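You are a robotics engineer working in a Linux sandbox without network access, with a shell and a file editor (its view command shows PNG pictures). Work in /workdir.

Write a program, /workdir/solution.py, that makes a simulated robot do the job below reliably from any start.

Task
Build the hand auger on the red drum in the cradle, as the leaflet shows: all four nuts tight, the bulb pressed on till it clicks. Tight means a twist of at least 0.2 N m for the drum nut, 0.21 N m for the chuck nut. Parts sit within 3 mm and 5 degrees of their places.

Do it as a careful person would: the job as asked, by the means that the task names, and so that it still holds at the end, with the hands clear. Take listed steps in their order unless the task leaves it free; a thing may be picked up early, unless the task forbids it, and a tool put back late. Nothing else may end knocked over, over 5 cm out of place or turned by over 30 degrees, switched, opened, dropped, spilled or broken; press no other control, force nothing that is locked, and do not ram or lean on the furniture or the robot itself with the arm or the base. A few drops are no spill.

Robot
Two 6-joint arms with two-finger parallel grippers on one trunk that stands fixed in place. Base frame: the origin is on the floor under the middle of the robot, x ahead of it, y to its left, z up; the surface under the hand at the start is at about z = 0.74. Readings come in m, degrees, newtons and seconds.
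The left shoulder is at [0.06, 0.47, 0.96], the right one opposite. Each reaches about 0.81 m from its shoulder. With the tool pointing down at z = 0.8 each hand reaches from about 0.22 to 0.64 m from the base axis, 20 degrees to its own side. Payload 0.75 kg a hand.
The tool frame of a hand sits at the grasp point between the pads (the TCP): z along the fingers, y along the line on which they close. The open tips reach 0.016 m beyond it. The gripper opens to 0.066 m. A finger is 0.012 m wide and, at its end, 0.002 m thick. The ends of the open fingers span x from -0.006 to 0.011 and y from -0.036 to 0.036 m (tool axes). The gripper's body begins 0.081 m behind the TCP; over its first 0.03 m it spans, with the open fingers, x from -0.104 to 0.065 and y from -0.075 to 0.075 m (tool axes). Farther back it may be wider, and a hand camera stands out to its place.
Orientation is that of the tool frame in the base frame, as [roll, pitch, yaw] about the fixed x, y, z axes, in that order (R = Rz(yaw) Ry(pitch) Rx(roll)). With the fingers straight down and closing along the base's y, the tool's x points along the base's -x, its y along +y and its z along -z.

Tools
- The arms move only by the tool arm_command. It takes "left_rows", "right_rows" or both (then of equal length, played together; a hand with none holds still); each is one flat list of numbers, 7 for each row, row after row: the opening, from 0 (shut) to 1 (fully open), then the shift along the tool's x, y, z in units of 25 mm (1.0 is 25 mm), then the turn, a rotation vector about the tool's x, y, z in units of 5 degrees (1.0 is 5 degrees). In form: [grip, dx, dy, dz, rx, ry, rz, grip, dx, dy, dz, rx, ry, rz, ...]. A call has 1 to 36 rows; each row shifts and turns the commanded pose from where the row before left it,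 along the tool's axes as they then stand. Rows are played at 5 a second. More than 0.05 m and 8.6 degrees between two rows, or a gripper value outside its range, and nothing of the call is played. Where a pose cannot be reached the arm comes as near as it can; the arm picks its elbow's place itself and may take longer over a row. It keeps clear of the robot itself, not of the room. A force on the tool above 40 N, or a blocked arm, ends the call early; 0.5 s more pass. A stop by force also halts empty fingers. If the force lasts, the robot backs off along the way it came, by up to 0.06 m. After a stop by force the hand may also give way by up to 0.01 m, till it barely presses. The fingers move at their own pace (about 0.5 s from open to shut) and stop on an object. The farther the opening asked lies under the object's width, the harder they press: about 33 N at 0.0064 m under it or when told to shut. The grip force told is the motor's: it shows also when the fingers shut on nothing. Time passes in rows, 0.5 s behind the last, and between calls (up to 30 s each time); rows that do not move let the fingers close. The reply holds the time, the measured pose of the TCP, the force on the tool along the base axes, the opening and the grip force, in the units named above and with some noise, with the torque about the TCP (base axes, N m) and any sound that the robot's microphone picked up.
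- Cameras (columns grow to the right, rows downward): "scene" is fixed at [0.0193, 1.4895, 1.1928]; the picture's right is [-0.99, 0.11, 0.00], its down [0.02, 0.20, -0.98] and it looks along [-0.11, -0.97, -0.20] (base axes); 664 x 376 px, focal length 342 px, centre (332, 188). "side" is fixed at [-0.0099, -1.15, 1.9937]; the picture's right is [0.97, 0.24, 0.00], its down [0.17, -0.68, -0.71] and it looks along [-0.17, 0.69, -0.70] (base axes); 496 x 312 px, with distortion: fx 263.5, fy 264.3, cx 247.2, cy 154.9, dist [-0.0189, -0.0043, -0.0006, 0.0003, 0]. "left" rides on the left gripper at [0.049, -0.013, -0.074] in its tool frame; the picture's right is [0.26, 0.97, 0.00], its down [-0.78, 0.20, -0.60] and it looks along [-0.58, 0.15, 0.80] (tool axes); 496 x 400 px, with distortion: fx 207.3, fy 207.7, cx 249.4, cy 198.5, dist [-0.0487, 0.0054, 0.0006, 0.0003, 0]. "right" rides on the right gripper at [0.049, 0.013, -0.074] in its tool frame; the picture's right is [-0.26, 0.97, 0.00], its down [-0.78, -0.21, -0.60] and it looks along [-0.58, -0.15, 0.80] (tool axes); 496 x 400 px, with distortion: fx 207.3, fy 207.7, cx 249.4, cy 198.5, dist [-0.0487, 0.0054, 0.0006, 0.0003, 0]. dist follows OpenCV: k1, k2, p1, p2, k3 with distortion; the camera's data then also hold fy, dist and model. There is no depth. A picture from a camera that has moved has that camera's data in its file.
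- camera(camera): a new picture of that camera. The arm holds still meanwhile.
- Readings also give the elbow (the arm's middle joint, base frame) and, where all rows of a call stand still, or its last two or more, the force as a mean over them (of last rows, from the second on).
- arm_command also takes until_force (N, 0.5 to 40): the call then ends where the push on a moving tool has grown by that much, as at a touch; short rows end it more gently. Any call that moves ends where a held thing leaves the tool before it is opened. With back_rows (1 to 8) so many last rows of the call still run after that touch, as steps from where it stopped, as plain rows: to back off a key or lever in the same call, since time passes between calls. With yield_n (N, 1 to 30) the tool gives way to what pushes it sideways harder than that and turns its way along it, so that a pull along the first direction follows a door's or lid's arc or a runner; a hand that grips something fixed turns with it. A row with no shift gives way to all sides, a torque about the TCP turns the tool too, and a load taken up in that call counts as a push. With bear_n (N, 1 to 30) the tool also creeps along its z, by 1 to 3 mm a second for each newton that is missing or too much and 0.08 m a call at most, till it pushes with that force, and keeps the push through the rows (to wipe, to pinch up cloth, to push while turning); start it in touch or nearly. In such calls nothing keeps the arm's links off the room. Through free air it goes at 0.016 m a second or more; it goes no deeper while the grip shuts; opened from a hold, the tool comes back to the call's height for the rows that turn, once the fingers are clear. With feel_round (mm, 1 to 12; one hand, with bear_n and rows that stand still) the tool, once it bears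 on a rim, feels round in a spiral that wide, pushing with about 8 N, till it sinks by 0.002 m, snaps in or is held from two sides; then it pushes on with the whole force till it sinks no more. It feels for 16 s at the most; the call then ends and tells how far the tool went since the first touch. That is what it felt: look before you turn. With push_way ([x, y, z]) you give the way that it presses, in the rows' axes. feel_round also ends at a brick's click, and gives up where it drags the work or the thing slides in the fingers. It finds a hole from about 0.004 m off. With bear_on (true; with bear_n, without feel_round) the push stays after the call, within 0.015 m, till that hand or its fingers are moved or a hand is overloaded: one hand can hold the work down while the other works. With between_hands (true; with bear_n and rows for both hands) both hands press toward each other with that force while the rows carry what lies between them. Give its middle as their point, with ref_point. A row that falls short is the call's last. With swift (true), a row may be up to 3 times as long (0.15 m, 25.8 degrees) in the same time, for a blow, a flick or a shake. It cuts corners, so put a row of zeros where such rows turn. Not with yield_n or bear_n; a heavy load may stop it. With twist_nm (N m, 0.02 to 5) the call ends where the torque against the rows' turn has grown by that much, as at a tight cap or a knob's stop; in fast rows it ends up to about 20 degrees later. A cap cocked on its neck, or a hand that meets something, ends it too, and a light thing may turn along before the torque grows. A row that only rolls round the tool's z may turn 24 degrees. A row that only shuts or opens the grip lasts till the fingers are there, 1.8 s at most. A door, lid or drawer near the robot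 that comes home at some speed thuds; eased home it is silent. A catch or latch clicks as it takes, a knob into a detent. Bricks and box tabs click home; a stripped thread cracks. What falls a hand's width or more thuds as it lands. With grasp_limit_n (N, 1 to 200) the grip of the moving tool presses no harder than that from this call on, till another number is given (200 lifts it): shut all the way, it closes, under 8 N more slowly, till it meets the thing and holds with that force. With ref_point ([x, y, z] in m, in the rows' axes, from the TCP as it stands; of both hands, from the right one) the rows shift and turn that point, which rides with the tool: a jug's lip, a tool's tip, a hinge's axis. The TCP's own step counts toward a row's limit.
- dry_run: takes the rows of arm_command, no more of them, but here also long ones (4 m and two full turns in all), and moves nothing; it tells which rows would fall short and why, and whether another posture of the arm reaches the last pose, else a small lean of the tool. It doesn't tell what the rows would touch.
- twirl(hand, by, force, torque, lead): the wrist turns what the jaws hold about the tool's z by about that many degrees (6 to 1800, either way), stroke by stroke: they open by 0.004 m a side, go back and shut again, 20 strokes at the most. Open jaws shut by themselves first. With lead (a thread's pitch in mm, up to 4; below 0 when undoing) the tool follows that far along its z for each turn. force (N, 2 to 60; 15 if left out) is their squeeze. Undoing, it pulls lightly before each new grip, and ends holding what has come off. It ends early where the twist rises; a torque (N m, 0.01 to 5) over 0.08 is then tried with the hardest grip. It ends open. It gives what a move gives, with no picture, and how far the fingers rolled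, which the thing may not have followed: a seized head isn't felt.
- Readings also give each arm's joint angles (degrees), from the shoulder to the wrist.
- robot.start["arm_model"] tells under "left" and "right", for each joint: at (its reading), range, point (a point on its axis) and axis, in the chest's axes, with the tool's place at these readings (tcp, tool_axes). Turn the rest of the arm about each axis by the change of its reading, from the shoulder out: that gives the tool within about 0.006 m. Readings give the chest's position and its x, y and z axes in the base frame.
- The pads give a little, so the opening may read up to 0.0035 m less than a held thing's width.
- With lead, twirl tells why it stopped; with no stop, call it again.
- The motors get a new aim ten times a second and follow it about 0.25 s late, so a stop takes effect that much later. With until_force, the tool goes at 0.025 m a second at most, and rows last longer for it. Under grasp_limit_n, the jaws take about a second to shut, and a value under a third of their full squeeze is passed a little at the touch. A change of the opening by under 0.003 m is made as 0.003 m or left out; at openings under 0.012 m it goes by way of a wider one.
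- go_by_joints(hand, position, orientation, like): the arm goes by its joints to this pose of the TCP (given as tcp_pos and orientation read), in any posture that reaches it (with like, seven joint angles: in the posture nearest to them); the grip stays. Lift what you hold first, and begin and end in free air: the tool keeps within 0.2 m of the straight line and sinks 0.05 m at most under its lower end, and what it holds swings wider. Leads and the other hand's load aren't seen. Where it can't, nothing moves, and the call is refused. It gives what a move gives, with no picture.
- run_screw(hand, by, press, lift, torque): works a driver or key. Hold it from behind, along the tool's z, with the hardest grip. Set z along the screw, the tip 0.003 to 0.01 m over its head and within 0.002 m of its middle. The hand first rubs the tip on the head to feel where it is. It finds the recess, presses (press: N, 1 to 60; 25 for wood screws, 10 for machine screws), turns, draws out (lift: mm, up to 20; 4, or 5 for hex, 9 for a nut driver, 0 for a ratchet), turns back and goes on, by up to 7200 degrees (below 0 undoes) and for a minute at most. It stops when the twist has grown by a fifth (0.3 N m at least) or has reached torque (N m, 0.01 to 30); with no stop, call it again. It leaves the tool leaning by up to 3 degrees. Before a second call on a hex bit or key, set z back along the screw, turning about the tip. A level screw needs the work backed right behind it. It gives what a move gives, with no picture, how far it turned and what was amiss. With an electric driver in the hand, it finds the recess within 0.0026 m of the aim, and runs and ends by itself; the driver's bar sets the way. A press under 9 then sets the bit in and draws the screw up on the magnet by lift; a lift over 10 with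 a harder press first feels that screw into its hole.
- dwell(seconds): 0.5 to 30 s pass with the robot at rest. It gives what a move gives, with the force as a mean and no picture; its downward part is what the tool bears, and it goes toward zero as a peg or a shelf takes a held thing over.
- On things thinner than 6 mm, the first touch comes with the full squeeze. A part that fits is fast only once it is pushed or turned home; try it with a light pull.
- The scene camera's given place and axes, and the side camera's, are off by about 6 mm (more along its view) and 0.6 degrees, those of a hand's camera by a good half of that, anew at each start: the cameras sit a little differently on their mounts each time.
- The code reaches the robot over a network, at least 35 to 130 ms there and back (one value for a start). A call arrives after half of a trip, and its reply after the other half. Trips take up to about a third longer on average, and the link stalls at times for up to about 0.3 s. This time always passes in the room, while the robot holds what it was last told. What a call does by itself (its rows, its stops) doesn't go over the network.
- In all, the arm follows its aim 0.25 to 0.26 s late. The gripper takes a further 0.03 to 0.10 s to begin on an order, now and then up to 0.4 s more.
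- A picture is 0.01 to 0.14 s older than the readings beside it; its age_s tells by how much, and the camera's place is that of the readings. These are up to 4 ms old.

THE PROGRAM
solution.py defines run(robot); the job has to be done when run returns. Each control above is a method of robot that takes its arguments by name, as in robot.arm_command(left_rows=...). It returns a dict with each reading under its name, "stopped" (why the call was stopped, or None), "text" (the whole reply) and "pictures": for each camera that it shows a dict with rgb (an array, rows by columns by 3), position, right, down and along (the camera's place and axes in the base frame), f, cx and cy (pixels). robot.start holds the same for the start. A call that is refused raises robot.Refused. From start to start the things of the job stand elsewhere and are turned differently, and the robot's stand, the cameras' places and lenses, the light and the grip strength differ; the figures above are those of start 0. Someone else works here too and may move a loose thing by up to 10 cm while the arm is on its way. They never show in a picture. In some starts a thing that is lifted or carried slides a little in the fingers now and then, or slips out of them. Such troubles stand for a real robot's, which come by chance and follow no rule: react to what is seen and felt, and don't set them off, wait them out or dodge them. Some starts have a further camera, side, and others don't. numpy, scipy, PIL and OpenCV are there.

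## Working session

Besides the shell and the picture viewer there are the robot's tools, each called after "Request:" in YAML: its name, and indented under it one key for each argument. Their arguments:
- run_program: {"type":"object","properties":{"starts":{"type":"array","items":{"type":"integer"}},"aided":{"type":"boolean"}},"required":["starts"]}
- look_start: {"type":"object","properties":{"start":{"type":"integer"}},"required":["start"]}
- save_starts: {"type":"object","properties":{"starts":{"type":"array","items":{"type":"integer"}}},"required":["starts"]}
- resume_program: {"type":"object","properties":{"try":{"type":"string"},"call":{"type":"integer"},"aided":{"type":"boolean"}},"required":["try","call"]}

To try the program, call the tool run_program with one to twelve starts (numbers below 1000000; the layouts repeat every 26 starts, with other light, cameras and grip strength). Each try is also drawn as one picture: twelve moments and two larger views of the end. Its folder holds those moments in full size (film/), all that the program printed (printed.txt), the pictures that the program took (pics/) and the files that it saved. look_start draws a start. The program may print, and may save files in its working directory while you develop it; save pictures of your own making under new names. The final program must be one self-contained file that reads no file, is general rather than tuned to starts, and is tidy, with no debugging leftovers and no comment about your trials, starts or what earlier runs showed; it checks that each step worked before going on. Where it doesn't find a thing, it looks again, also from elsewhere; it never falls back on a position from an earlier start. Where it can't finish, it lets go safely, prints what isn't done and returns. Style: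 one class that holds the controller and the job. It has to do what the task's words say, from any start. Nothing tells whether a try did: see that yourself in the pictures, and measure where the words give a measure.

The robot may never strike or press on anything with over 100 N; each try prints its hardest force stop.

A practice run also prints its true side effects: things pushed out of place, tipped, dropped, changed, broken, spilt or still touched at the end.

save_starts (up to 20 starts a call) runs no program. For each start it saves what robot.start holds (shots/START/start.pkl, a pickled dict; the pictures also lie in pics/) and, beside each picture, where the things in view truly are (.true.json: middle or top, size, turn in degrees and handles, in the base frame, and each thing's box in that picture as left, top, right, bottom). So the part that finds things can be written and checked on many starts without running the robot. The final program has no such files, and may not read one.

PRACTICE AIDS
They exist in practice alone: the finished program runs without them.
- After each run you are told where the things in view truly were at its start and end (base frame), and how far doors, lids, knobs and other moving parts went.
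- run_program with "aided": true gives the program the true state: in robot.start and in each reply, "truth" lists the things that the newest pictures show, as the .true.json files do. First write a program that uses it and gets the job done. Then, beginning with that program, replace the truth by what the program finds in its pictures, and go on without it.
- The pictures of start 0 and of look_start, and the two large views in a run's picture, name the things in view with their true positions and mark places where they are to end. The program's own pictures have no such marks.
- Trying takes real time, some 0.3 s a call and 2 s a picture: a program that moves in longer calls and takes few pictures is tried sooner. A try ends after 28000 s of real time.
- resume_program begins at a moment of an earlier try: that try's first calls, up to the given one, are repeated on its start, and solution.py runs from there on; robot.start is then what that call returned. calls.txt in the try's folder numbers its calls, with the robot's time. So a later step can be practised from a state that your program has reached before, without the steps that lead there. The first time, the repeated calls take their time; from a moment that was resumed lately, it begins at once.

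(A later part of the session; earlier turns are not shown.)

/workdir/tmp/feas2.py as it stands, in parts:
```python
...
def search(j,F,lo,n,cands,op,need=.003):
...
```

```bash
cd /workdir; cat dev/job_2.py
```

```text
    # ------------------------------------------------------------ putting parts on the drum

    def add(self, thing, seat):
        """Counts a part as built in, at a place in the drum's frame."""
        thing.seat, thing.place = seat, self.drum.place @ seat

    def built(self, but):
        """The shape of what has been built, without the coil."""
        return [solid for thing in self.things if thing.seat is not None and thing.kind is not COIL and thing is not but
                for solid in placed(thing.kind.shape, thing.seat)]

    def post_witness(self, arm, target):
        """Brings the other hand's camera to where it sees a point from the side; tells that arm, or None."""
        other, space = self.other(arm), self.space(hand=arm)
        self.set_grip(other, OPENING, 0)
        ahead = heading(self.tool(arm)[:3, 1]) - 90
        for swing in sorted((-30, -15, 0, 15, 30), key=lambda s: abs(wrap(heading(target - other.shoulder) + s - ahead - 90, 180))):
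            tool = self.vantage(other, target, swing, 42, 0, np.array([-0.02, 0, 0.085]), space)
            if tool is not None and np.linalg.norm(tool[:3, 3] - target) < 0.2:
                self.travel(other, tool, alone=False)
                return other
        return None

    def inspect(self, arm, witness=None, part=None):
        """Fits the drum's place as an arm reckons it and the cable's place in the drum.

        With them goes the held part's place in the fingers, or else the seat of a part that has been put on.
        """
        views = [self.look(looker) for looker in (arm, witness) if looker]
        tool, shape, thing, middle = self.tool(arm), self.built(part), arm.held, pose(self.drum.place[:3, 3] + UP * 0.1)
        coil = next((other for other in self.things if other.kind is COIL and other.seat is not None), None)
        fingers = [(FINGERS[k], tool @ pose([0, side * arm.opening / 2, 0])) for k, side in enumerate((1, -1))]

        def layout(x):
            drum, items = nudged(self.drum.place, x), []
            bodies = [(shape, drum)] + ([(CABLE, drum @ pose([*x[6:8], coil.seat[2, 3]]))] if coil else [])
            bodies += [(thing.kind.shape, tool @ self.regrasped(thing, x[8:14]) @ thing.grasp)] if thing else []
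            bodies += [(part.kind.shape, drum @ nudged(part.seat, x[8:14]))] if part else []
            for view in views:
                eye = inverse(view.pose if view.arm is arm else nudged(middle, x[14:]) @ inverse(middle) @ view.pose)
                seen = [(solids, eye @ place) for solids, place in bodies]
                screens = view.screens + [(solids, eye @ place) for solids, place in fingers if view.arm is not arm]
                items += [(view, *body, screens + [other for other in seen if other is not body]) for body in seen]
            return items

        loose = [0.3 * MM, 0.3 * MM, 3 * MM, 0.3, 0.3, 3] if part else [MM, 0.4 * MM, MM, 0.5, 1, 0.5]
        slack = min(CABLE_SLACK.get(other.kind.name, 2 * MM) for other in self.things if other.seat is not None)
        spread = [2 * MM] * 3 + [0.4, 0.4, 2] + [slack] * 2 + loose + [3 * MM] * 3 + [0.5] * 3
        start, found = np.zeros(20), None
        start[6:8] = np.clip(coil.seat[:2, 3], -slack, slack) if coil else 0
        if witness:
            view, solids, place, screens = next(item for item in layout(start) if item[0].arm is witness)
            shift = best_shift(view, contour(view, solids, place, screens, 4), 14)[0]
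            start[14:17] = -view.pose[:3, :2] @ shift * place[2, 3] / view.focal[0]
        for yaw in (0, -2.5, 2.5):
            start[5] = yaw
            result = fit(layout, spread, (7, 5, 3, 2, 1.5, 1.5), start)
            found = result if found is None or result.scores[0] > found.scores[0] else found
            if found.scores[0] > 0.6:
                break
        if thing:
            thing.grasp = self.regrasped(thing, found.x[8:14]) @ thing.grasp
        if part:
            self.add(part, nudged(part.seat, found.x[8:14] * [0, 0, 1, 0, 0, 1]))
        if coil:
            self.add(coil, pose([*found.x[6:8], coil.seat[2, 3]]))
        found.site = nudged(self.drum.place, found.x)
        return found

    def on_cable(self, seat):
        """A seat moved sideways onto the cable."""
        coil = next(thing for thing in self.things if thing.kind is COIL)
        return pose([*coil.seat[:2, 3], seat[2, 3]], seat[:3, :3])

    def dock(self, arm, witness, seat, level, depth, cable=False, mouth=0.0, turning=(0.5, 0.5, 0.5)):
        """Lines the held part up above a level where it meets something, and lowers it past that by some depth.

        The seat is its place in the drum's frame, the level a height above that, and the mouth the height on the part that
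        meets the other thing. It tells the tool's pose for the part on its seat.
        """
        thing, site = arm.held, self.drum.place
        for attempt in range(6):
            if attempt or -self.miss(arm, site @ seat @ inverse(thing.grasp), PAD)[2] > level + 0.012:
                self.line(arm, pose(UP * (level + 0.006)) @ site @ seat @ inverse(thing.grasp), 0.012)
                if self.gauge_grasp(arm) > 0.003:
                    self.line(arm, pose(UP * (level + 0.006)) @ site @ seat @ inverse(thing.grasp), 0.012)
            site = self.inspect(arm, witness).site
            seat = self.on_cable(seat) if cable else seat
            goal, point = site @ seat @ inverse(thing.grasp), carry(thing.grasp, UP * mouth)
            goal = pose(polar(0.3 * MM * max(attempt - 1, 0), heading(goal[:3, 1]) + 90 + 160 * attempt)) @ goal
            self.settle(arm, pose(UP * (level + 0.003)) @ goal, point, 0.4 * MM, turning=turning)
            left = self.lower(arm, pose(UP * (level - depth)) @ goal, point, 0.005)
            if left < depth - 0.004:
                return goal
        raise Trouble(f'the {thing.kind.name} does not go on')

    def target(self, thing):
        """The goal of a part on the drum."""
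        step = thing.step
        return self.goal(thing, self.drum.place @ step.seat, step.low, step.high, thing.kind is GRIP)

    def present(self, thing):
        """Fetches a part and holds it above its seat; tells the arm, and the seat turned as the part is."""
        goal = self.target(thing)
        arm = self.fetch(thing, goal)
        return arm, thing.step.seat @ self.bring(arm, goal)

    def seated(self, thing, seat, slack=0.0025):
        """Looks whether a part sits at a seat or within some slack of it; if so it counts as built in."""
        place = thing.place
        self.add(thing, seat)
        if self.view_work(thing).scores[-1] > 0.8 * thing.kind.least and abs(thing.seat[2, 3] - seat[2, 3]) < slack:
            self.add(thing, pose([*thing.seat[:2, 3], seat[2, 3]], thing.seat[:3, :3] if thing.kind is GRIP else seat[:3, :3]))
            return True
        thing.place, thing.seat = place, None
        return False

    def let_be(self, arm, seat, margin=0.008, slack=0.0025):
        """Lets go of the held part on the drum and checks that it has got to its seat."""
        thing = arm.held
        self.release(arm, self.drum.place @ seat, margin)
        if not self.seated(thing, seat, slack):
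            thing.place = None
            raise Trouble(f'the {thing.kind.name} does not sit in its place')

    def seat_coil(self, thing):
        arm, seat = self.present(thing)
        tool, foot = self.drum.place @ seat @ inverse(thing.grasp), thing.grasp[:3, 3]
        for attempt in range(5):
            self.line(arm, pose(UP * 0.03) @ tool, 0.008)
            self.gauge_grasp(arm)
            tool = pose(polar(1.5 * MM * (attempt > 1), 120 * attempt)) @ self.drum.place @ seat @ inverse(thing.grasp)
            self.settle(arm, pose(UP * 0.026) @ tool, foot, 0.7 * MM, 2 * MM)
            if self.lower(arm, pose(-UP * 0.004) @ tool, foot, 0.012) < 0.014:
                return self.let_be(arm, seat, 0.025, 0.004)
        raise Trouble('the coil does not go into the drum')

    def seat_cover(self, thing):
        arm, seat = self.present(thing)
        witness = self.post_witness(arm, self.drum.place[:3, 3] + UP * 0.07)
        tool = self.dock(arm, witness, seat, 0.13, 0.055, True, 0.06)
        self.lower(arm, pose(UP * 0.035) @ tool, thing.grasp[:3, 3])
        tool = self.dock(arm, witness, seat, 0.0205, 0.01, turning=(0.5, 0.5, 1.5))
        if self.lower(arm, pose(-UP * 0.004) @ tool, thing.grasp[:3, 3], 0.008) > 0.007:
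            raise Trouble('the cover does not go down onto the drum')
        self.let_be(arm, np.eye(4), 0.012)

    def slide_on(self, thing):
        """Puts a part over the cable and slides it down to its seat."""
        arm, seat = self.present(thing)
        witness = self.post_witness(arm, self.drum.place[:3, 3] + UP * (thing.step.level - 0.015))
        tool = self.dock(arm, witness, seat, thing.step.level - seat[2, 3], 0.009, thing.kind is COLLET)
        body, space = hand_points(arm.side, thing.kind.width + 0.008), self.space()
        heights = np.arange(0, thing.step.low, 0.002)
        low = next((z for z in heights if clearance(space, pose(UP * z) @ tool[None], body) > 2 * MM), thing.step.low)
        self.lower(arm, pose(UP * (low or -0.004)) @ tool, thing.grasp[:3, 3], 0.012)
        self.let_be(arm, pose(UP * 0.006 * (thing.kind is CHUCK)) @ seat, slack=0.004 if thing.kind is CHUCK else 0.003)

    def plan_swing(self, thing):
        """The arm, the poses of its shut fingers and the angle for the next push on the pistol grip's handle."""
        now, space, best = heading(thing.seat[:3, 0]), self.space([thing]), (np.inf,)
        ahead = wrap(HANDLE - now)
        for whole, most in product((ahead, ahead - np.copysign(360, ahead)), (100, 40)):
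            sweep = np.clip(whole, -most, most)
            angles = now + np.sign(sweep) * np.linspace(-18.5, abs(sweep) - 11.5, 3 + int(abs(sweep) / 5))
            for arm, swing, tilt in product(self.arms, (-60, -30, 0, 30, 60), (10, 25, 40, 55)):
                azimuth = heading(self.drum.place[:3, 3] - arm.shoulder) + swing
                path = np.array([hand_at(carry(self.drum.place, polar(0.085, angle, thing.seat[2, 3] + 0.024)), TIP, azimuth, tilt)
                                 for angle in angles])
                cost = self.stance(arm, path[None], 0, space)[0] + abs(whole - sweep) / 30 + abs(whole) / 50 + tilt / 50
                if cost < best[0] and misses(carry(inverse(thing.place) @ path[0], hand_points(arm.side, 0)), GRIP.posts):
                    best = cost, arm, path, sweep
        if best[0] == np.inf:
            raise Trouble('the handle of the pistol grip is out of reach')
        return best[1:]

    def swing_handle(self, thing):
        """Pushes the pistol grip's handle round with the shut fingers till it points as in the leaflet."""
        for attempt in range(10):
            self.view_work(thing)
            if abs(wrap(HANDLE - heading(thing.seat[:3, 0]))) < 2 + 0.2 * attempt:
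                return
            arm, path, sweep = self.plan_swing(thing)
            self.set_grip(arm, 0, 0)
            self.travel(arm, pose(UP * 0.025) @ path[0])
            self.line(arm, path[0], 0.01)
            self.settle(arm, path[0], TIP, MM, tries=2)
            self.follow(arm, [self.joints(arm, tool) for tool in path[1:]], 0.008)
            self.line(arm, pose(UP * 0.025 + 0.004 * unit((path[-2] - path[-1])[:3, 3])) @ self.tool(arm), 0.012)
            self.add(thing, thing.seat @ pose(rotation=turn('z', sweep)))
        raise Trouble('the pistol grip does not point as in the leaflet')

    def view_work(self, thing):
        """Looks at a part that has been put on and fits its seat."""
        arms = sorted(self.arms, key=lambda arm: np.linalg.norm(arm.shoulder - thing.place[:3, 3]) + 0.1 * arm.parked)
        space = self.space()
        for swings, arm, tilt in product(((0, 20, -20), (45, -45, 70, -70)), arms, (35, 50, 20)):
            tools = (self.vantage(arm, thing.place[:3, 3], swing, tilt, 0, np.array([-0.02, 0, 0.1]), space) for swing in swings)
            tool = next((tool for tool in tools if tool is not None), None)
            if tool is not None:
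                self.set_grip(arm, OPENING, 0)
                self.travel(arm, tool)
                return self.inspect(arm, part=thing)
        raise Trouble(f'the {thing.kind.name} cannot be looked at')

    def bear(self, arm, tool, point, forces, give):
        """Pushes down at a pose with growing forces till something snaps; tells whether it did, or None if the tool slid off."""
        q, snapped = self.joints(arm, tool), False
        for force in forces:
            self.drive(arm, [(q, -UP * (force - 2)), (q, -UP * force)], 2)
            miss = self.miss(arm, tool, point)
            snapped = any(sound in self.reply['text'] for sound in ('snap', 'click'))
            if snapped or np.linalg.norm(miss[:3]) > give:
                snapped = snapped or None
                break
        self.drive(arm, [(arm.q, -UP * force * share) for share in (0.6, 0.3, 0)])
        return snapped

    def set_bulb(self, thing):
        """Sets the bulb on the cable's end, and tries with a light push that it is borne there."""
        arm, seat = self.present(thing)
        witness = self.post_witness(arm, self.drum.place[:3, 3] + UP * (CABLE_TOP - 0.02))
        for _ in range(3):
            tool = self.dock(arm, witness, seat, CABLE_TOP - seat[2, 3], 0.006, True)
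            if self.bear(arm, pose(UP * 0.0025) @ tool, thing.grasp[:3, 3], (3, 5), 0.008) is not None:
                return self.let_be(arm, self.on_cable(pose(UP * 0.0025) @ seat), slack=0.006)
            self.line(arm, pose(UP * 0.022) @ tool, 0.008)
            self.gauge_grasp(arm)
        raise Trouble('the bulb does not go onto the cable')

    def press_bulb(self, thing):
        """Pushes on the bulb's top with the shut fingertips till it clicks."""
        top, best = UP * BULB.shape[0].outline[-1, 1], (np.inf,)
        for arm, swing, tilt in product(self.arms, (0, -25, 25), (15, 25, 35, 45, 55)):
            azimuth = heading(thing.place[:3, 3] - arm.shoulder) + swing
            path = np.array([hand_at(carry(thing.place, top) + UP * rise, TIP, azimuth, tilt) for rise in (0, 0.03)])
            cost = self.stance(arm, path[None], 0, self.space([thing]))[0] + tilt / 40 + abs(swing) / 50
            best = min(best, (cost, arm, azimuth, tilt), key=lambda way: way[0])
        if best[0] == np.inf:
            raise Trouble('the bulb is out of reach')
        _, arm, azimuth, tilt = best
        for _ in range(3):
            self.set_grip(arm, 0.03, 0)
            self.travel(arm, hand_at(carry(thing.place, top) + UP * 0.012, TIP, azimuth, tilt))
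            site = self.inspect(arm, self.post_witness(arm, thing.place[:3, 3]), thing).site
            tool = hand_at(carry(site @ thing.seat, top), TIP, azimuth, tilt)
            self.set_grip(arm, 0, 0)
            self.settle(arm, pose(UP * 0.004) @ tool, TIP, 0.7 * MM)
            snapped = self.bear(arm, tool, TIP, range(4, 31, 3), 0.006)
            self.line(arm, pose(UP * 0.025) @ tool, 0.01)
            if snapped:
                return self.add(thing, self.on_cable(thing.step.seat))
        raise Trouble('the bulb does not click on')
```

```bash
cd /workdir; cat dev/job_3.py
```

```text
    # ------------------------------------------------------------ turning nuts

    def start_nut(self, thing):
        """Sets a drum nut on its stud, where it slides down to the start of its thread, and runs it down."""
        if thing.seat is None:
            arm, seat = self.present(thing)
            self.dock(arm, None, seat, 0.015, 0.012)
            self.let_be(arm, pose(UP * 0.0055) @ thing.step.seat, 0.006, 0.003)
        self.roll_nut(thing)

    def plan_roll(self, thing):
        """The arm, and the facing, lean and side of a finger's flank, that best roll a drum nut along its rim."""
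        top = carry(self.drum.place, [*thing.seat[:2, 3], STUD_TOP])
        outward, best = heading(top - self.drum.place[:3, 3]), (np.inf,)
        ways = list(product(outward + np.arange(-60, 61, 5), np.outer((-1, 1), (30, 35, 40, 44, 48, 52, 56)).ravel(), (1, -1)))
        paths = np.array([[flank_at(top + polar(NUT.width / 2, facing) + polar(along, facing - 90), facing, lean, side)
                           for along in flank_span(lean)] for facing, lean, side in ways])
        for arm in self.arms:
            costs = self.stance(arm, paths, 0, self.space([thing]), load=3)
            costs += [3 * abs(np.cos(np.radians(facing - heading(top - arm.shoulder)))) + abs(abs(lean) - 48) / 20
                      for facing, lean, _ in ways]
            best = min(best, (costs.min(), arm, *ways[costs.argmin()]), key=lambda way: way[0])
        if best[0] == np.inf:
            raise Trouble('a drum nut is out of reach')
        return best[1:]

    def roll_nut(self, thing):
        """Runs a drum nut down its stud by stroking its rim with the flank of the shut fingers."""
        arm, facing, lean, side = self.plan_roll(thing)
        first, last = flank_span(lean)
        site, push, inset = self.drum.place, -polar(5.5, facing), 0.2 * (last - first)

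        def tool(along, gap, rise=0.0):
            top = carry(site, [*thing.seat[:2, 3], STUD_TOP + rise])
            return flank_at(top + polar(NUT.width / 2 + gap, facing) + polar(along, facing - 90), facing, lean, side)

        def stroke(start, end):
            steps = [(start, 0.005, 0.0), (start, -0.002, push / 2)] + [(along, -0.002, push) for along in np.linspace(start, end, 4)]
            steps += [(end, 0.003, 0.0), (end, 0.005, 0.0), ((start + end) / 2, 0.005, 0.0)]
            return [(self.joints(arm, tool(along, gap)), force) for along, gap, force in steps]

        self.park(self.other(arm))
        self.set_grip(arm, 0, 0)
        rounds = [0.0] * int(np.clip(thing.seat[2, 3] - NUT_SEAT - 0.0007, 0, 0.0043) / 0.00085) + [inset] * int(0.34 / (last - first - inset))
        for _ in range(3):
            self.travel(arm, tool(last, 0.008, 0.025))
            site = self.inspect(arm, part=thing).site
            self.line(arm, tool(last, 0.007), 0.01)
            self.settle(arm, tool(last, 0.005), FLANK * [1, side, 1], MM, tries=2)
            while rounds and self.drive(arm, 3 * (steps := stroke(first + rounds[0], last - rounds[0]))):
                self.rebase(arm, steps[-1][0], 0.3)
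                rounds.pop(0)
            self.line(arm, tool(first, 0.01, 0.025), 0.012)
            if not rounds:
                return self.add(thing, pose([*thing.seat[:2, 3], NUT_SEAT]))
        raise Trouble('a drum nut does not run down')

    def plan_pinch(self, thing, middle, shortest, longest, tips):
        """The (cost, arm, tilt, azimuths) of the best clockwise stroke of the fingers about an upright axis.

        It shuns strokes that would wedge a leaning finger in between a drum nut and the cover.
        """
        best, space = (np.inf,), self.space([thing])
        for arm, tilt in product(self.arms, (0, 8, 16, 25, 32, 39, 45, 50)):
            azimuths, point = heading(middle - arm.shoulder) + np.arange(150, -151, -3), nip_of(tilt) if thing.kind is NUT else PAD
            tools = np.array([[hand_at(middle + UP * rise, point, azimuth, tilt) for rise in (0, 0.03)] for azimuth in azimuths])
            costs = self.stance(arm, tools, thing.kind.width + 0.005, space, tips)
            if thing.kind is NUT:
                wedging = abs(wrap(azimuths - heading(middle - self.drum.place[:3, 3]) - 90)) < 45
                costs += wedging * tilt / 6
            for count in range(shortest // 3 + 1, longest // 3 + 2):
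                worst = np.lib.stride_tricks.sliding_window_view(costs, count).max(1)
                cost = worst.min() + tilt / 30 + 4 * np.log(longest / (3 * count - 3))
                best = min(best, (cost, arm, tilt, azimuths[worst.argmin():][:count]), key=lambda way: way[0])
        return best

    def twist(self, arm):
        """The clockwise twist on what the fingers hold, from the last joint's torque."""
        along = self.tool(arm)[:3, 2]
        return (self.reply[arm.name + '_ft_torque'] @ along + 0.07) / along[2]

    def stroke(self, arm, path, push, rows):
        """Turns the hand along some joint readings; tells the twist felt after each few rows."""
        twists = np.full(-(-len(path) // rows), -np.inf)
        for k in range(len(twists)):
            if not self.drive(arm, [(q, push) for q in path[k * rows:][:rows]]):
                break
            twists[k] = self.twist(arm)
        return twists

    def wrench(self, arm, thing, path, push, rows, idle):
        """Grips a nut and turns it, till the twist is ample or the fingers lose it; tells the twists beyond the idle ones."""
        self.set_grip(arm, 0, 3)
        twists = []
        for k, base in enumerate(idle):
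            if arm.opening < thing.kind.width - 0.003 or max(twists, default=0) > 0.36:
                break
            twists.append(self.stroke(arm, path[k * rows:][:rows], push, rows)[0] - base)
        self.set_grip(arm, thing.kind.width + 0.008)
        return twists or [0.0]

    def tighten_nut(self, thing):
        """Tightens a drum nut with the fingertips; where the cover is in their way, they slide down it to the nut.

        It tells whether the nut has borne the twist that is asked for.
        """
        top = carry(self.drum.place, [*thing.seat[:2, 3], STUD_TOP])
        ways = [(*self.plan_pinch(thing, top - UP * depth, 9, 27, tips), aim, push)
                for depth, tips, aim, push in ((0.008, MM, 0.007, 0.0), (0.0025, -MM, 0.005, -3 * UP))]
        way = ways[int(ways[1][0] + 3 < ways[0][0])]
        if way[0] == np.inf:
            raise Trouble('a drum nut is out of reach')
        _, arm, tilt, azimuths, depth, push = way
        azimuths = np.linspace(azimuths[0], azimuths[-1], len(azimuths) // 2 + 2)

        def tool(azimuth, rise):
            return hand_at(top + UP * rise, nip_of(tilt), azimuth, tilt)

        def path(rise):
            return [self.joints(arm, tool(azimuth, rise)) for azimuth in azimuths[1:]]

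        self.park(self.other(arm))
        self.set_grip(arm, NUT.width + 0.008, 0)
        self.travel(arm, tool(azimuths[0], 0.012))
        peaks, idle = [], self.stroke(arm, path(0.012), 0.0, 1)
        while len(peaks) < 3 + (tilt > 20) or len(peaks) < 7 and sorted(peaks)[-3] < 0.25:
            self.line(arm, tool(azimuths[0], 0.007), 0.01)
            top = carry(self.inspect(arm, part=thing).site, [*thing.seat[:2, 3], STUD_TOP])
            self.add(thing, pose([*thing.seat[:2, 3], NUT_SEAT]))
            if len(peaks) == 3 and max(peaks) < 0.15:
                break
            self.settle(arm, tool(azimuths[0], 0.003), TIP, 0.7 * MM, tries=3)
            self.drive(arm, [(self.joints(arm, tool(azimuths[0], -rise)), push) for rise in (MM, depth, depth)])
            peaks.append(max(self.wrench(arm, thing, path(-depth), push, 1, idle)))
            self.lift(arm, depth + 0.008, 0.008)
        self.lift(arm, 0.02)
        return sorted(peaks)[-2] > 0.2

    def fasten_nut(self, thing):
        for _ in range(3):
            if self.tighten_nut(thing):
                return
            self.roll_nut(thing)
        raise Trouble('a drum nut does not get tight')

    def screw_chuck(self, thing):
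        """Screws the chuck nut down, stroke by stroke, till it is tight."""
        middle = self.drum.place[:3, 3] + UP * (SHOULDER + 0.02)
        cost, *way = self.plan_pinch(thing, middle, 30, 180, 2 * MM)
        if cost == np.inf:
            raise Trouble('the chuck nut is out of reach')
        arm, tilt, azimuths = way
        azimuths, turned, hard = azimuths[::2], 0, 0
        self.park(self.other(arm))
        self.set_grip(arm, CHUCK.width + 0.012, 0)
        self.travel(arm, hand_at(middle + UP * 0.03, PAD, azimuths[0], tilt))
        self.line(arm, hand_at(middle, PAD, azimuths[0], tilt), 0.012)
        middle = carry(self.inspect(arm, part=thing).site, UP * (SHOULDER + 0.02))
        path, rows, idle = [self.joints(arm, hand_at(middle, PAD, azimuth, tilt)) for azimuth in azimuths], 3, None
        while hard < 3 and turned < 3500:
            self.settle(arm, self.tool(arm, path[0]), PAD, MM, tries=2)
            if idle is None:
                idle = self.stroke(arm, path[1:], 0.0, rows)
                done = len(path)
            else:
                twists = self.wrench(arm, thing, path[1:], -1.5 * UP, rows, idle)
                done, hard = rows * len(twists), hard + 1 if np.percentile(twists, 70) > 0.17 else 0
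            self.follow(arm, path[:done][::-1])
            turned += 6 * done
        self.lift(arm, 0.03)
        if hard < 3 or not self.seated(thing, thing.step.seat):
            raise Trouble('the chuck nut does not get tight')
```

```bash
cd /workdir; cat tmp/ed.py tmp/gm.py tmp/mock.py tmp/rp.py; ls runs | tail -32 | tr '\n' ' '
```

```text
def sub(path, a, b, new):
    path='/workdir/dev/'+path; s=open(path).read(); i=s.index(a); k=s.index(b,i+1) if b else len(s)
    open(path,'w').write(s[:i]+new+s[k:])
def rep(path,a,b,n=1):
    path='/workdir/dev/'+path; s=open(path).read(); assert a in s,(path,a); open(path,'w').write(s.replace(a,b) if n==0 else s.replace(a,b,n))
exec(open('/workdir/tmp/rp.py').read())
def world(L):
    r=Rb(); r.start=pickle.load(open(f'/workdir/shots/{L}/start.pkl','rb')); j=Job(r); j.clutter=bare_space(); T=[t for t in truth(L) if t['name'] in NAMES]
    used=[]
    j.drum.place=place_of(next(t for t in T if t['name']=='auger drum'))
    for p in j.parts:
        t=next((t for t in T if NAMES[t['name']] is p.kind and not any(t is u for u in used)),None)
        if t: used.append(t); p.place=place_of(t)
    return j
if __name__=='__main__':
  for L,kind,at in ((1,NUT,(.648,.072)),(4,RING,(.604,.096))):
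    j=world(L); th=min((t for t in j.parts if t.kind is kind),key=lambda t:np.hypot(*(t.place[:2,3]-at))); sp=j.space([th]); print(L,th.place[:3,3],j.drum.place[:3,3])
    for dx in (.02,.01,0,-.01,-.02,-.03):
        print('%+.0f'%(dx*1000),' '.join('%5.1f'%min(j.table_costs(w,pose([dx,dy,0])@th.place,USUAL,sp).min() for w in kind.holds) for dy in np.arange(.06,-.061,-.01)))
import sys; sys.path[:0]=['/workdir/tmp','/workdir/dev']
exec(open('/workdir/dev/full.py').read()+open('/workdir/dev/harness.py').read())
from dbg import sheet, overlay; from tt import *
COL={'drum':(170,35,30),'cover':(170,35,30),'coil':(45,45,45),'grip':(45,45,45),'nut':(55,55,55),'collet':(190,150,50),'ring':(215,205,215),'chuck':(215,205,215),'bulb':(215,205,215)}
class Mock:
    class Refused(Exception): pass
    def __init__(s,i):
        s.start=pickle.load(open(f'/workdir/shots/{i}/start.pkl','rb')); s.r=dict(s.start); T=truth(i); s.pic=s.start['pictures']
        s.w=[Bag(kind=NAMES[t['name']],place=place_of(t),by=None,on=False,turn=0) for t in T if t['name'] in NAMES]
        s.w=[t for k,t in enumerate(s.w) if t.kind is NUT or not any(o.kind is t.kind for o in s.w[k+1:])]; s.drum=next(t for t in s.w if t.kind is DRUM)
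        s.junk=[[hull([(np.array(t['centre'])+turn('z',t['yaw'])@(np.array(t['size'])*[x,y,0]/2))*[1,1,0]*1000+[0,0,z*1000] for x in(-1,1) for y in(-1,1) for z in (.74,t['foot_top_z'][1]-.01*(t['name']=='auger parts board'))])] for t in T if t['name']=='auger parts board']
        s.T={n:pose(s.start[n+'_tcp_pos'],Rotation.from_euler('xyz',s.start[n+'_orientation'],degrees=True).as_matrix()) for n in('left','right')}
        s.mount={n:inverse(s.T[n])@make_view(s.pic[n]).pose for n in s.T}; s.op={n:.066 for n in s.T}; s.clock=0; s.rays={}; s.nut=None
    def reply(s):
        r=dict(s.r,clock=s.clock,text='',pictures={})
        for n,T in s.T.items():
            r[n+'_tcp_pos']=T[:3,3].tolist(); r[n+'_orientation']=Rotation.from_matrix(T[:3,:3]).as_euler('xyz',degrees=True).tolist(); r[n+'_opening']=round(s.op[n],4)
            r[n+'_ft_torque']=[0,0,.3*(s.nut is not None and s.op[n]<.033 and (s.nut.kind is NUT or s.nut.turn>60))]
            if 'press' in s.j.robot.tag: r['text']='snap'
        return r
    def arm_command(s,left_rows=None,right_rows=None,**k):
        n='left' if left_rows else 'right'; rows=np.reshape(left_rows or right_rows,(-1,7)); assert np.isfinite(rows).all() and len(rows)<=36
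        assert (np.linalg.norm(rows[:,1:4],axis=1)<2).all() and (np.linalg.norm(rows[:,4:],axis=1)<1.72).all()
        for g,*d in rows:
            s.T[n]=s.T[n]@pose(np.array(d[:3])*.025,spin(np.array(d[3:])*5)); held=next((t for t in s.w if t.by==n),None); s.clock+=.2
            if held: held.place=s.T[n]@held.grasp
            if g>0:
                s.op[n]=g*.066; s.nut=None
                if held:
                    held.by=None; rel=inverse(s.drum.place)@held.place; st=min((x for x in STEPS if x.kind is held.kind),key=lambda x:np.linalg.norm((x.seat-rel)[:2,3]))
                    if np.linalg.norm((st.seat-rel)[:2,3])<.006:
                        held.on=True; held.place=s.drum.place@pose(st.seat[:3,3]+UP*{'nut':.0055,'chuck':.006,'bulb':.0025}.get(held.kind.name,0),rel[:3,:3]); held.seat=st.seat
                    else: held.place=pose(UP*(TABLE-carry(held.place,post_points(held.kind.posts))[:,2].min()))@held.place
            elif not held and s.op[n]>0 and not s.nut:
                s.op[n]=0; tag=s.j.robot.tag
                for t in s.w:
                    if t.on:
                        if ('fasten' in tag and t.kind is NUT or 'screw' in tag and t.kind is CHUCK) and np.linalg.norm((s.T[n]-t.place)[:3,3])<.028: s.nut=t; s.op[n]=t.kind.width-.001
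                        continue
                    for way in t.kind.holds:
                        if np.linalg.norm(carry(t.place,way.tools[...,:3,3]+way.tools[...,:3,:3]@way.pad)-carry(s.T[n],way.pad),axis=-1).min()<.003 and any(getattr(p,'hold',0) is way for p in s.j.parts): t.by=n; t.grasp=inverse(s.T[n])@t.place; s.op[n]=way.width-.001
            if s.nut: s.nut.turn+=1; s.nut.place[2,3]=s.drum.place[2,3]+s.nut.seat[2,3]
        s.clock+=.7; return s.reply()
    def camera(s,camera):
        n=camera; v=make_view(s.pic[n]); v.pose=s.T[n]@s.mount[n]; s.clock+=.3
        if n not in s.rays: s.rays[n]=rays_of(v,np.stack(np.meshgrid(np.arange(496),np.arange(400)),-1))
        R=s.rays[n]; W=R@v.pose[:3,:3].T; D=(TABLE-v.pose[2,3])/np.minimum(W[...,2],-1e-6); F=v.pose[:3,3]+W*D[...,None]
        im=np.where(((F[...,0]>.22)&(F[...,0]<.9)&(F[...,1]<.6)&(F[...,1]>-.8))[...,None],[135.,150,138],[150.,130,120]); eye=inverse(v.pose)
        items=[(t.kind.shape,eye@t.place,COL[t.kind.name],post_points(t.kind.posts)) for t in s.w]+[(f,p,(60,60,60),f[0].points) for f,p in zip(FINGERS,finger_places(s.mount[n],s.op[n]))]+[(b,eye,(150,105,70),b[0].points) for b in s.junk]
        for shape,p,c,pts in items:
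            P=carry(p,pts); P=P[P[:,2]>.3*np.linalg.norm(P,axis=1)]
            if not len(P): continue
            q=project(v,P); lo=np.clip(q.min(0)-8,0,[496,400]).astype(int); hi=np.clip(q.max(0)+8,0,[496,400]).astype(int)
            if (hi-lo).min()<3: continue
            w=slice(lo[1],hi[1]),slice(lo[0],hi[0]); d=depth_of([(shape,p)],R[w].reshape(-1,3)).reshape(R[w].shape[:2]); m=d<D[w]
            X=W[w]*np.where(np.isfinite(d),d,9)[...,None]; N=unit(np.cross(np.gradient(X,axis=0),np.gradient(X,axis=1))*1e8)
            im[w][m]=(np.array(c)*(.7+.4*abs(N@unit(np.array([.3,.2,1]))))[...,None])[m]; D[w][m]=d[m]
        r=s.reply(); r['pictures']={n:dict(s.pic[n],rgb=np.clip(cv2.GaussianBlur(im,(0,0),.7)+np.random.randn(400,496,3),0,255).astype(np.uint8),position=v.pose[:3,3],right=v.pose[:3,0],down=v.pose[:3,1],along=v.pose[:3,2])}; return r
class M(Dev):
    lead=staticmethod(lambda *a,**k: np.zeros(6))
    def reckon(s,arm): arm.aim=arm.q; arm.way=np.zeros(6)
    def gauge_camera(s,arm): s.park(s.other(arm))
    def world(s,thing): return min((t for t in s.robot.robot.w if t.kind is thing.kind),key=lambda t:np.linalg.norm((t.place-thing.place)[:3,3]))
    def roll_nut(s,thing): super().roll_nut(thing); s.world(thing).place[2,3]=RIM+NUT_SEAT
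    def view_work(s,thing):
        if 'swing' in s.robot.tag: s.world(thing).place=thing.place.copy()
        return super().view_work(thing)
    def mark(s,name): s.say('MARK',name)
if __name__=='__main__':
  for i in map(int,sys.argv[1:]):
    os.makedirs(f'/workdir/tmp/mock{i}',exist_ok=True); os.chdir(f'/workdir/tmp/mock{i}'); open('views.pkl','w'); out=sys.stdout; sys.stdout=open('out.txt','w',buffering=1)
    r=Mock(i); j=M(r); r.j=j
    try: j.run()
    except Exception: traceback.print_exc(file=sys.stdout)
    sys.stdout=out; print(i,'steps',j.count,'clock',round(r.clock),[l[:200] for l in open('out.txt') if 'TROUBLE' in l or 'Error' in l or 'recover ' in l][:4],flush=True)
import sys; sys.path[:0]=['/workdir/tmp','/workdir/dev']
exec(open('/workdir/dev/full.py').read()+open('/workdir/dev/harness.py').read())
from dbg import overlay, sheet
from tt import *
def load_views(run):
    V=[]; f=open(f'/workdir/runs/{run}/views.pkl','rb')
    while True:
        try: V.append(pickle.load(f))
        except EOFError: break
    return V
def ready(w):
    v=Bag(**vars(w)); v.rgb=w.rgb.astype(np.float32); v.screens=list(zip(FINGERS,finger_places(w.mount,w.opening))); v.mount=inverse(w.tool)@w.pose; return v
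class Rb:
    Refused=Exception
def replay(run,state,C=None):
    r=Rb(); r.start=pickle.load(open(f'/workdir/shots/{int(run.split("start")[1])%26}/start.pkl','rb'))
    j=(C or Dev).resume(r,f'/workdir/runs/{run}/state_{state}.pkl'); j.V={v.n:v for v in load_views(run)}; j.queue=[]
    def look(arm):
        w=j.V[j.queue.pop(0)]; assert w.arm==arm.name; v=Bag(**vars(w)); v.rgb=w.rgb.astype(np.float32); v.arm=arm; arm.q=v.q; arm.opening=v.opening
        v.pose=j.eye(arm); v.mount=inverse(j.tool(arm))@v.pose; v.screens=list(zip(FINGERS,finger_places(arm.mount,arm.opening))); j.robot.truth=w.truth; return v
    j.look=look; return j
def arm_of(j,n): return next(a for a in j.arms if a.name==j.V[n].arm)
LAST={}
_fit=fit
def fit(layout,*a,**k):
    r=_fit(layout,*a,**k); r.items=layout(r.x); return r
def show(items,scale=480,label=None,margin=15):
    out=[]
    for v in {id(i[0]):i[0] for i in items}.values():
        out.append(overlay(v,[contour(*i) for i in items if i[0] is v],scale,margin,label=label))
    return out
def believed(w,scale=1.0):
    v=ready(w); it=[]
    for n,p in w.things:
        if not (w.held and n==w.held[0] and n!='nut'): it.append((KINDS[n].shape,inverse(v.pose)@p))
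    if w.held: it.append((KINDS[w.held[0]].shape,inverse(v.mount)@w.held[1]))
    return overlay(v,[contour(v,s,p,v.screens+[o for o in it if o[1] is not p]) for s,p in it],scale,label=f'{w.n} {w.tag}')
def gauged(i):
    run=rundir(i).split('/')[-1]; d=pickle.load(open(rundir(i)+'/state_gauged.pkl','rb'))[1]; V=load_views(run)
    j=Job.__new__(Job)
    for v in V:
        a=next(a for a in d['arms'] if a.name==v.arm); v.rgb=v.rgb.astype(np.float32); v.arm=a; v.pose=j.eye(a,v.q); v.mount=inverse(j.tool(a,v.q))@v.pose
        v.screens=list(zip(FINGERS,finger_places(a.mount,v.opening)))
    return V,d
PAL=np.array([(0,0,0),(150,200,150),(60,110,160),(0,0,255),(0,230,255),(90,40,40),(255,255,255)],np.uint8)
def lab_img(v): return cv2.rotate(PAL[v.labels],cv2.ROTATE_180)
047_start15 047_start16 047_start18 047_start5 047_start6 048_start26 048_start28 048_start29 048_start35 048_start39 048_start6 049_start31 049_start33 049_start34 049_start36 049_start38 049_start40 049_start41 049_start42 049_start46 049_start55 050_start62 050_start63 050_start66 050_start69 050_start70 050_start71 050_start73 050_start74 050_start75 050_start76 051_start62 
```

```bash
cd /workdir; cat > tmp/sc.py <<'E'
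import re, glob, collections, numpy as np
G=collections.defaultdict(list); I=collections.defaultdict(list); S=collections.defaultdict(list)
for f in sorted(glob.glob('runs/04[89]_*/out.txt')+glob.glob('runs/050_*/out.txt')):
    kind=None
    for l in open(f):
        m=re.search(r'\] plan (\w+) \[',l)
        if m: kind=m[1]
        m=re.search(r'===== \d+(\w+) (\w+)',l)
        if m: kind=m[2]
        m=re.search(r'  grasp ([\d.]+) ([\d.]+)',l)
        if m: G[kind].append((float(m[1]),float(m[2]),f[5:16]))
        if '  inspect' in l:
            sc=re.findall(r'\[([^\]]*)\]',l.split('seat')[0])[-1].split()
            sc=[float(s) for s in sc]
            if ' part ' in l:
                I[kind].append((sc[len(sc)//2-1],sc[-1]) if 'wit' in l else (sc[-1],sc[-1]))
            elif 'wit' not in l: S[kind].append(sc[-1])
for k in G:
    a=np.array([g[1] for g in G[k]]); print(k,'grasp n',len(a),np.percentile(a,[0,5,25,50,90]).round(2),'big',[(g[0],g[1],g[2][-2:]) for g in G[k] if g[0]>5])
    if I[k]: a=np.array(I[k]); print('   insp own',np.percentile(a[:,0],[0,5,25,50,90]).round(2),'wit',np.percentile(a[:,1],[0,5,25,50,90]).round(2))
    if S[k]: print('   seated',np.sort(S[k])[:6],np.median(S[k]))
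E
python3 tmp/sc.py
```

```text
coil grasp n 67 [0.5  0.54 0.61 0.67 0.84] big [(24.2, 0.52, '34'), (14.5, 0.64, '42'), (32.2, 0.69, '42'), (11.5, 0.62, '42'), (28.6, 0.81, '42'), (26.2, 0.84, '76')]
   seated [0.58 0.59 0.63 0.63 0.65 0.65] 0.72
cover grasp n 93 [0.05 0.4  0.79 0.82 0.86] big [(28.3, 0.43, '34'), (23.5, 0.35, '34'), (15.8, 0.53, '34'), (6.6, 0.83, '42'), (6.5, 0.85, '55'), (31.1, 0.48, '69'), (15.1, 0.66, '69'), (7.6, 0.7, '69'), (13.0, 0.77, '69'), (25.8, 0.72, '70'), (7.0, 0.63, '70'), (8.5, 0.86, '75')]
   insp own [0.04 0.62 0.77 0.82 0.86] wit [0.19 0.66 0.84 0.89 0.92]
   seated [0.51 0.63 0.68 0.68 0.69 0.71] 0.77
nut grasp n 161 [0.44 0.68 0.78 0.82 0.88] big [(12.2, 0.56, '38')]
   insp own [0.69 0.72 0.76 0.8  0.87] wit [0.69 0.72 0.76 0.8  0.87]
   seated [0. 0. 0. 0. 0. 0.] 0.8
ring grasp n 54 [0.59 0.67 0.73 0.8  0.86] big [(10.7, 0.85, '73')]
   insp own [0.69 0.71 0.77 0.8  0.87] wit [0.4  0.59 0.72 0.84 0.95]
   seated [0.84 0.86 0.88 0.89 0.92 0.93] 0.955
grip grasp n 61 [0.46 0.64 0.73 0.76 0.81] big [(6.3, 0.79, '33'), (14.0, 0.74, '42'), (13.7, 0.75, '42'), (5.3, 0.79, '42'), (6.7, 0.83, '42'), (6.9, 0.66, '55'), (12.3, 0.64, '55'), (15.2, 0.75, '55'), (5.2, 0.8, '55'), (16.0, 0.79, '63'), (6.3, 0.8, '69'), (10.7, 0.65, '75')]
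   insp own [0.62 0.64 0.7  0.76 0.8 ] wit [0.62 0.63 0.67 0.76 0.92]
   seated [0.68 0.71 0.72 0.72 0.73 0.74] 0.81
collet grasp n 40 [0.75 0.81 0.85 0.9  0.98] big []
   insp own [0.81 0.82 0.85 0.87 0.96] wit [0.   0.33 0.48 0.67 0.82]
   seated [0.73 0.73 0.84 0.85 0.88 0.91] 0.91
chuck grasp n 41 [0.6  0.65 0.76 0.81 0.89] big [(21.0, 0.86, '73'), (8.5, 0.92, '75'), (7.3, 0.84, '76')]
   insp own [0.72 0.73 0.78 0.82 0.89] wit [0.6  0.72 0.84 0.88 0.94]
   seated [0.75 0.77 0.78 0.78 0.78 0.79] 0.88
bulb grasp n 42 [0.49 0.57 0.65 0.71 0.81] big [(39.0, 0.59, '73')]
   insp own [0.35 0.5  0.64 0.69 0.78] wit [0.34 0.54 0.77 0.8  0.89]
   seated [0.3  0.72 0.74 0.75 0.76 0.77] 0.8
```

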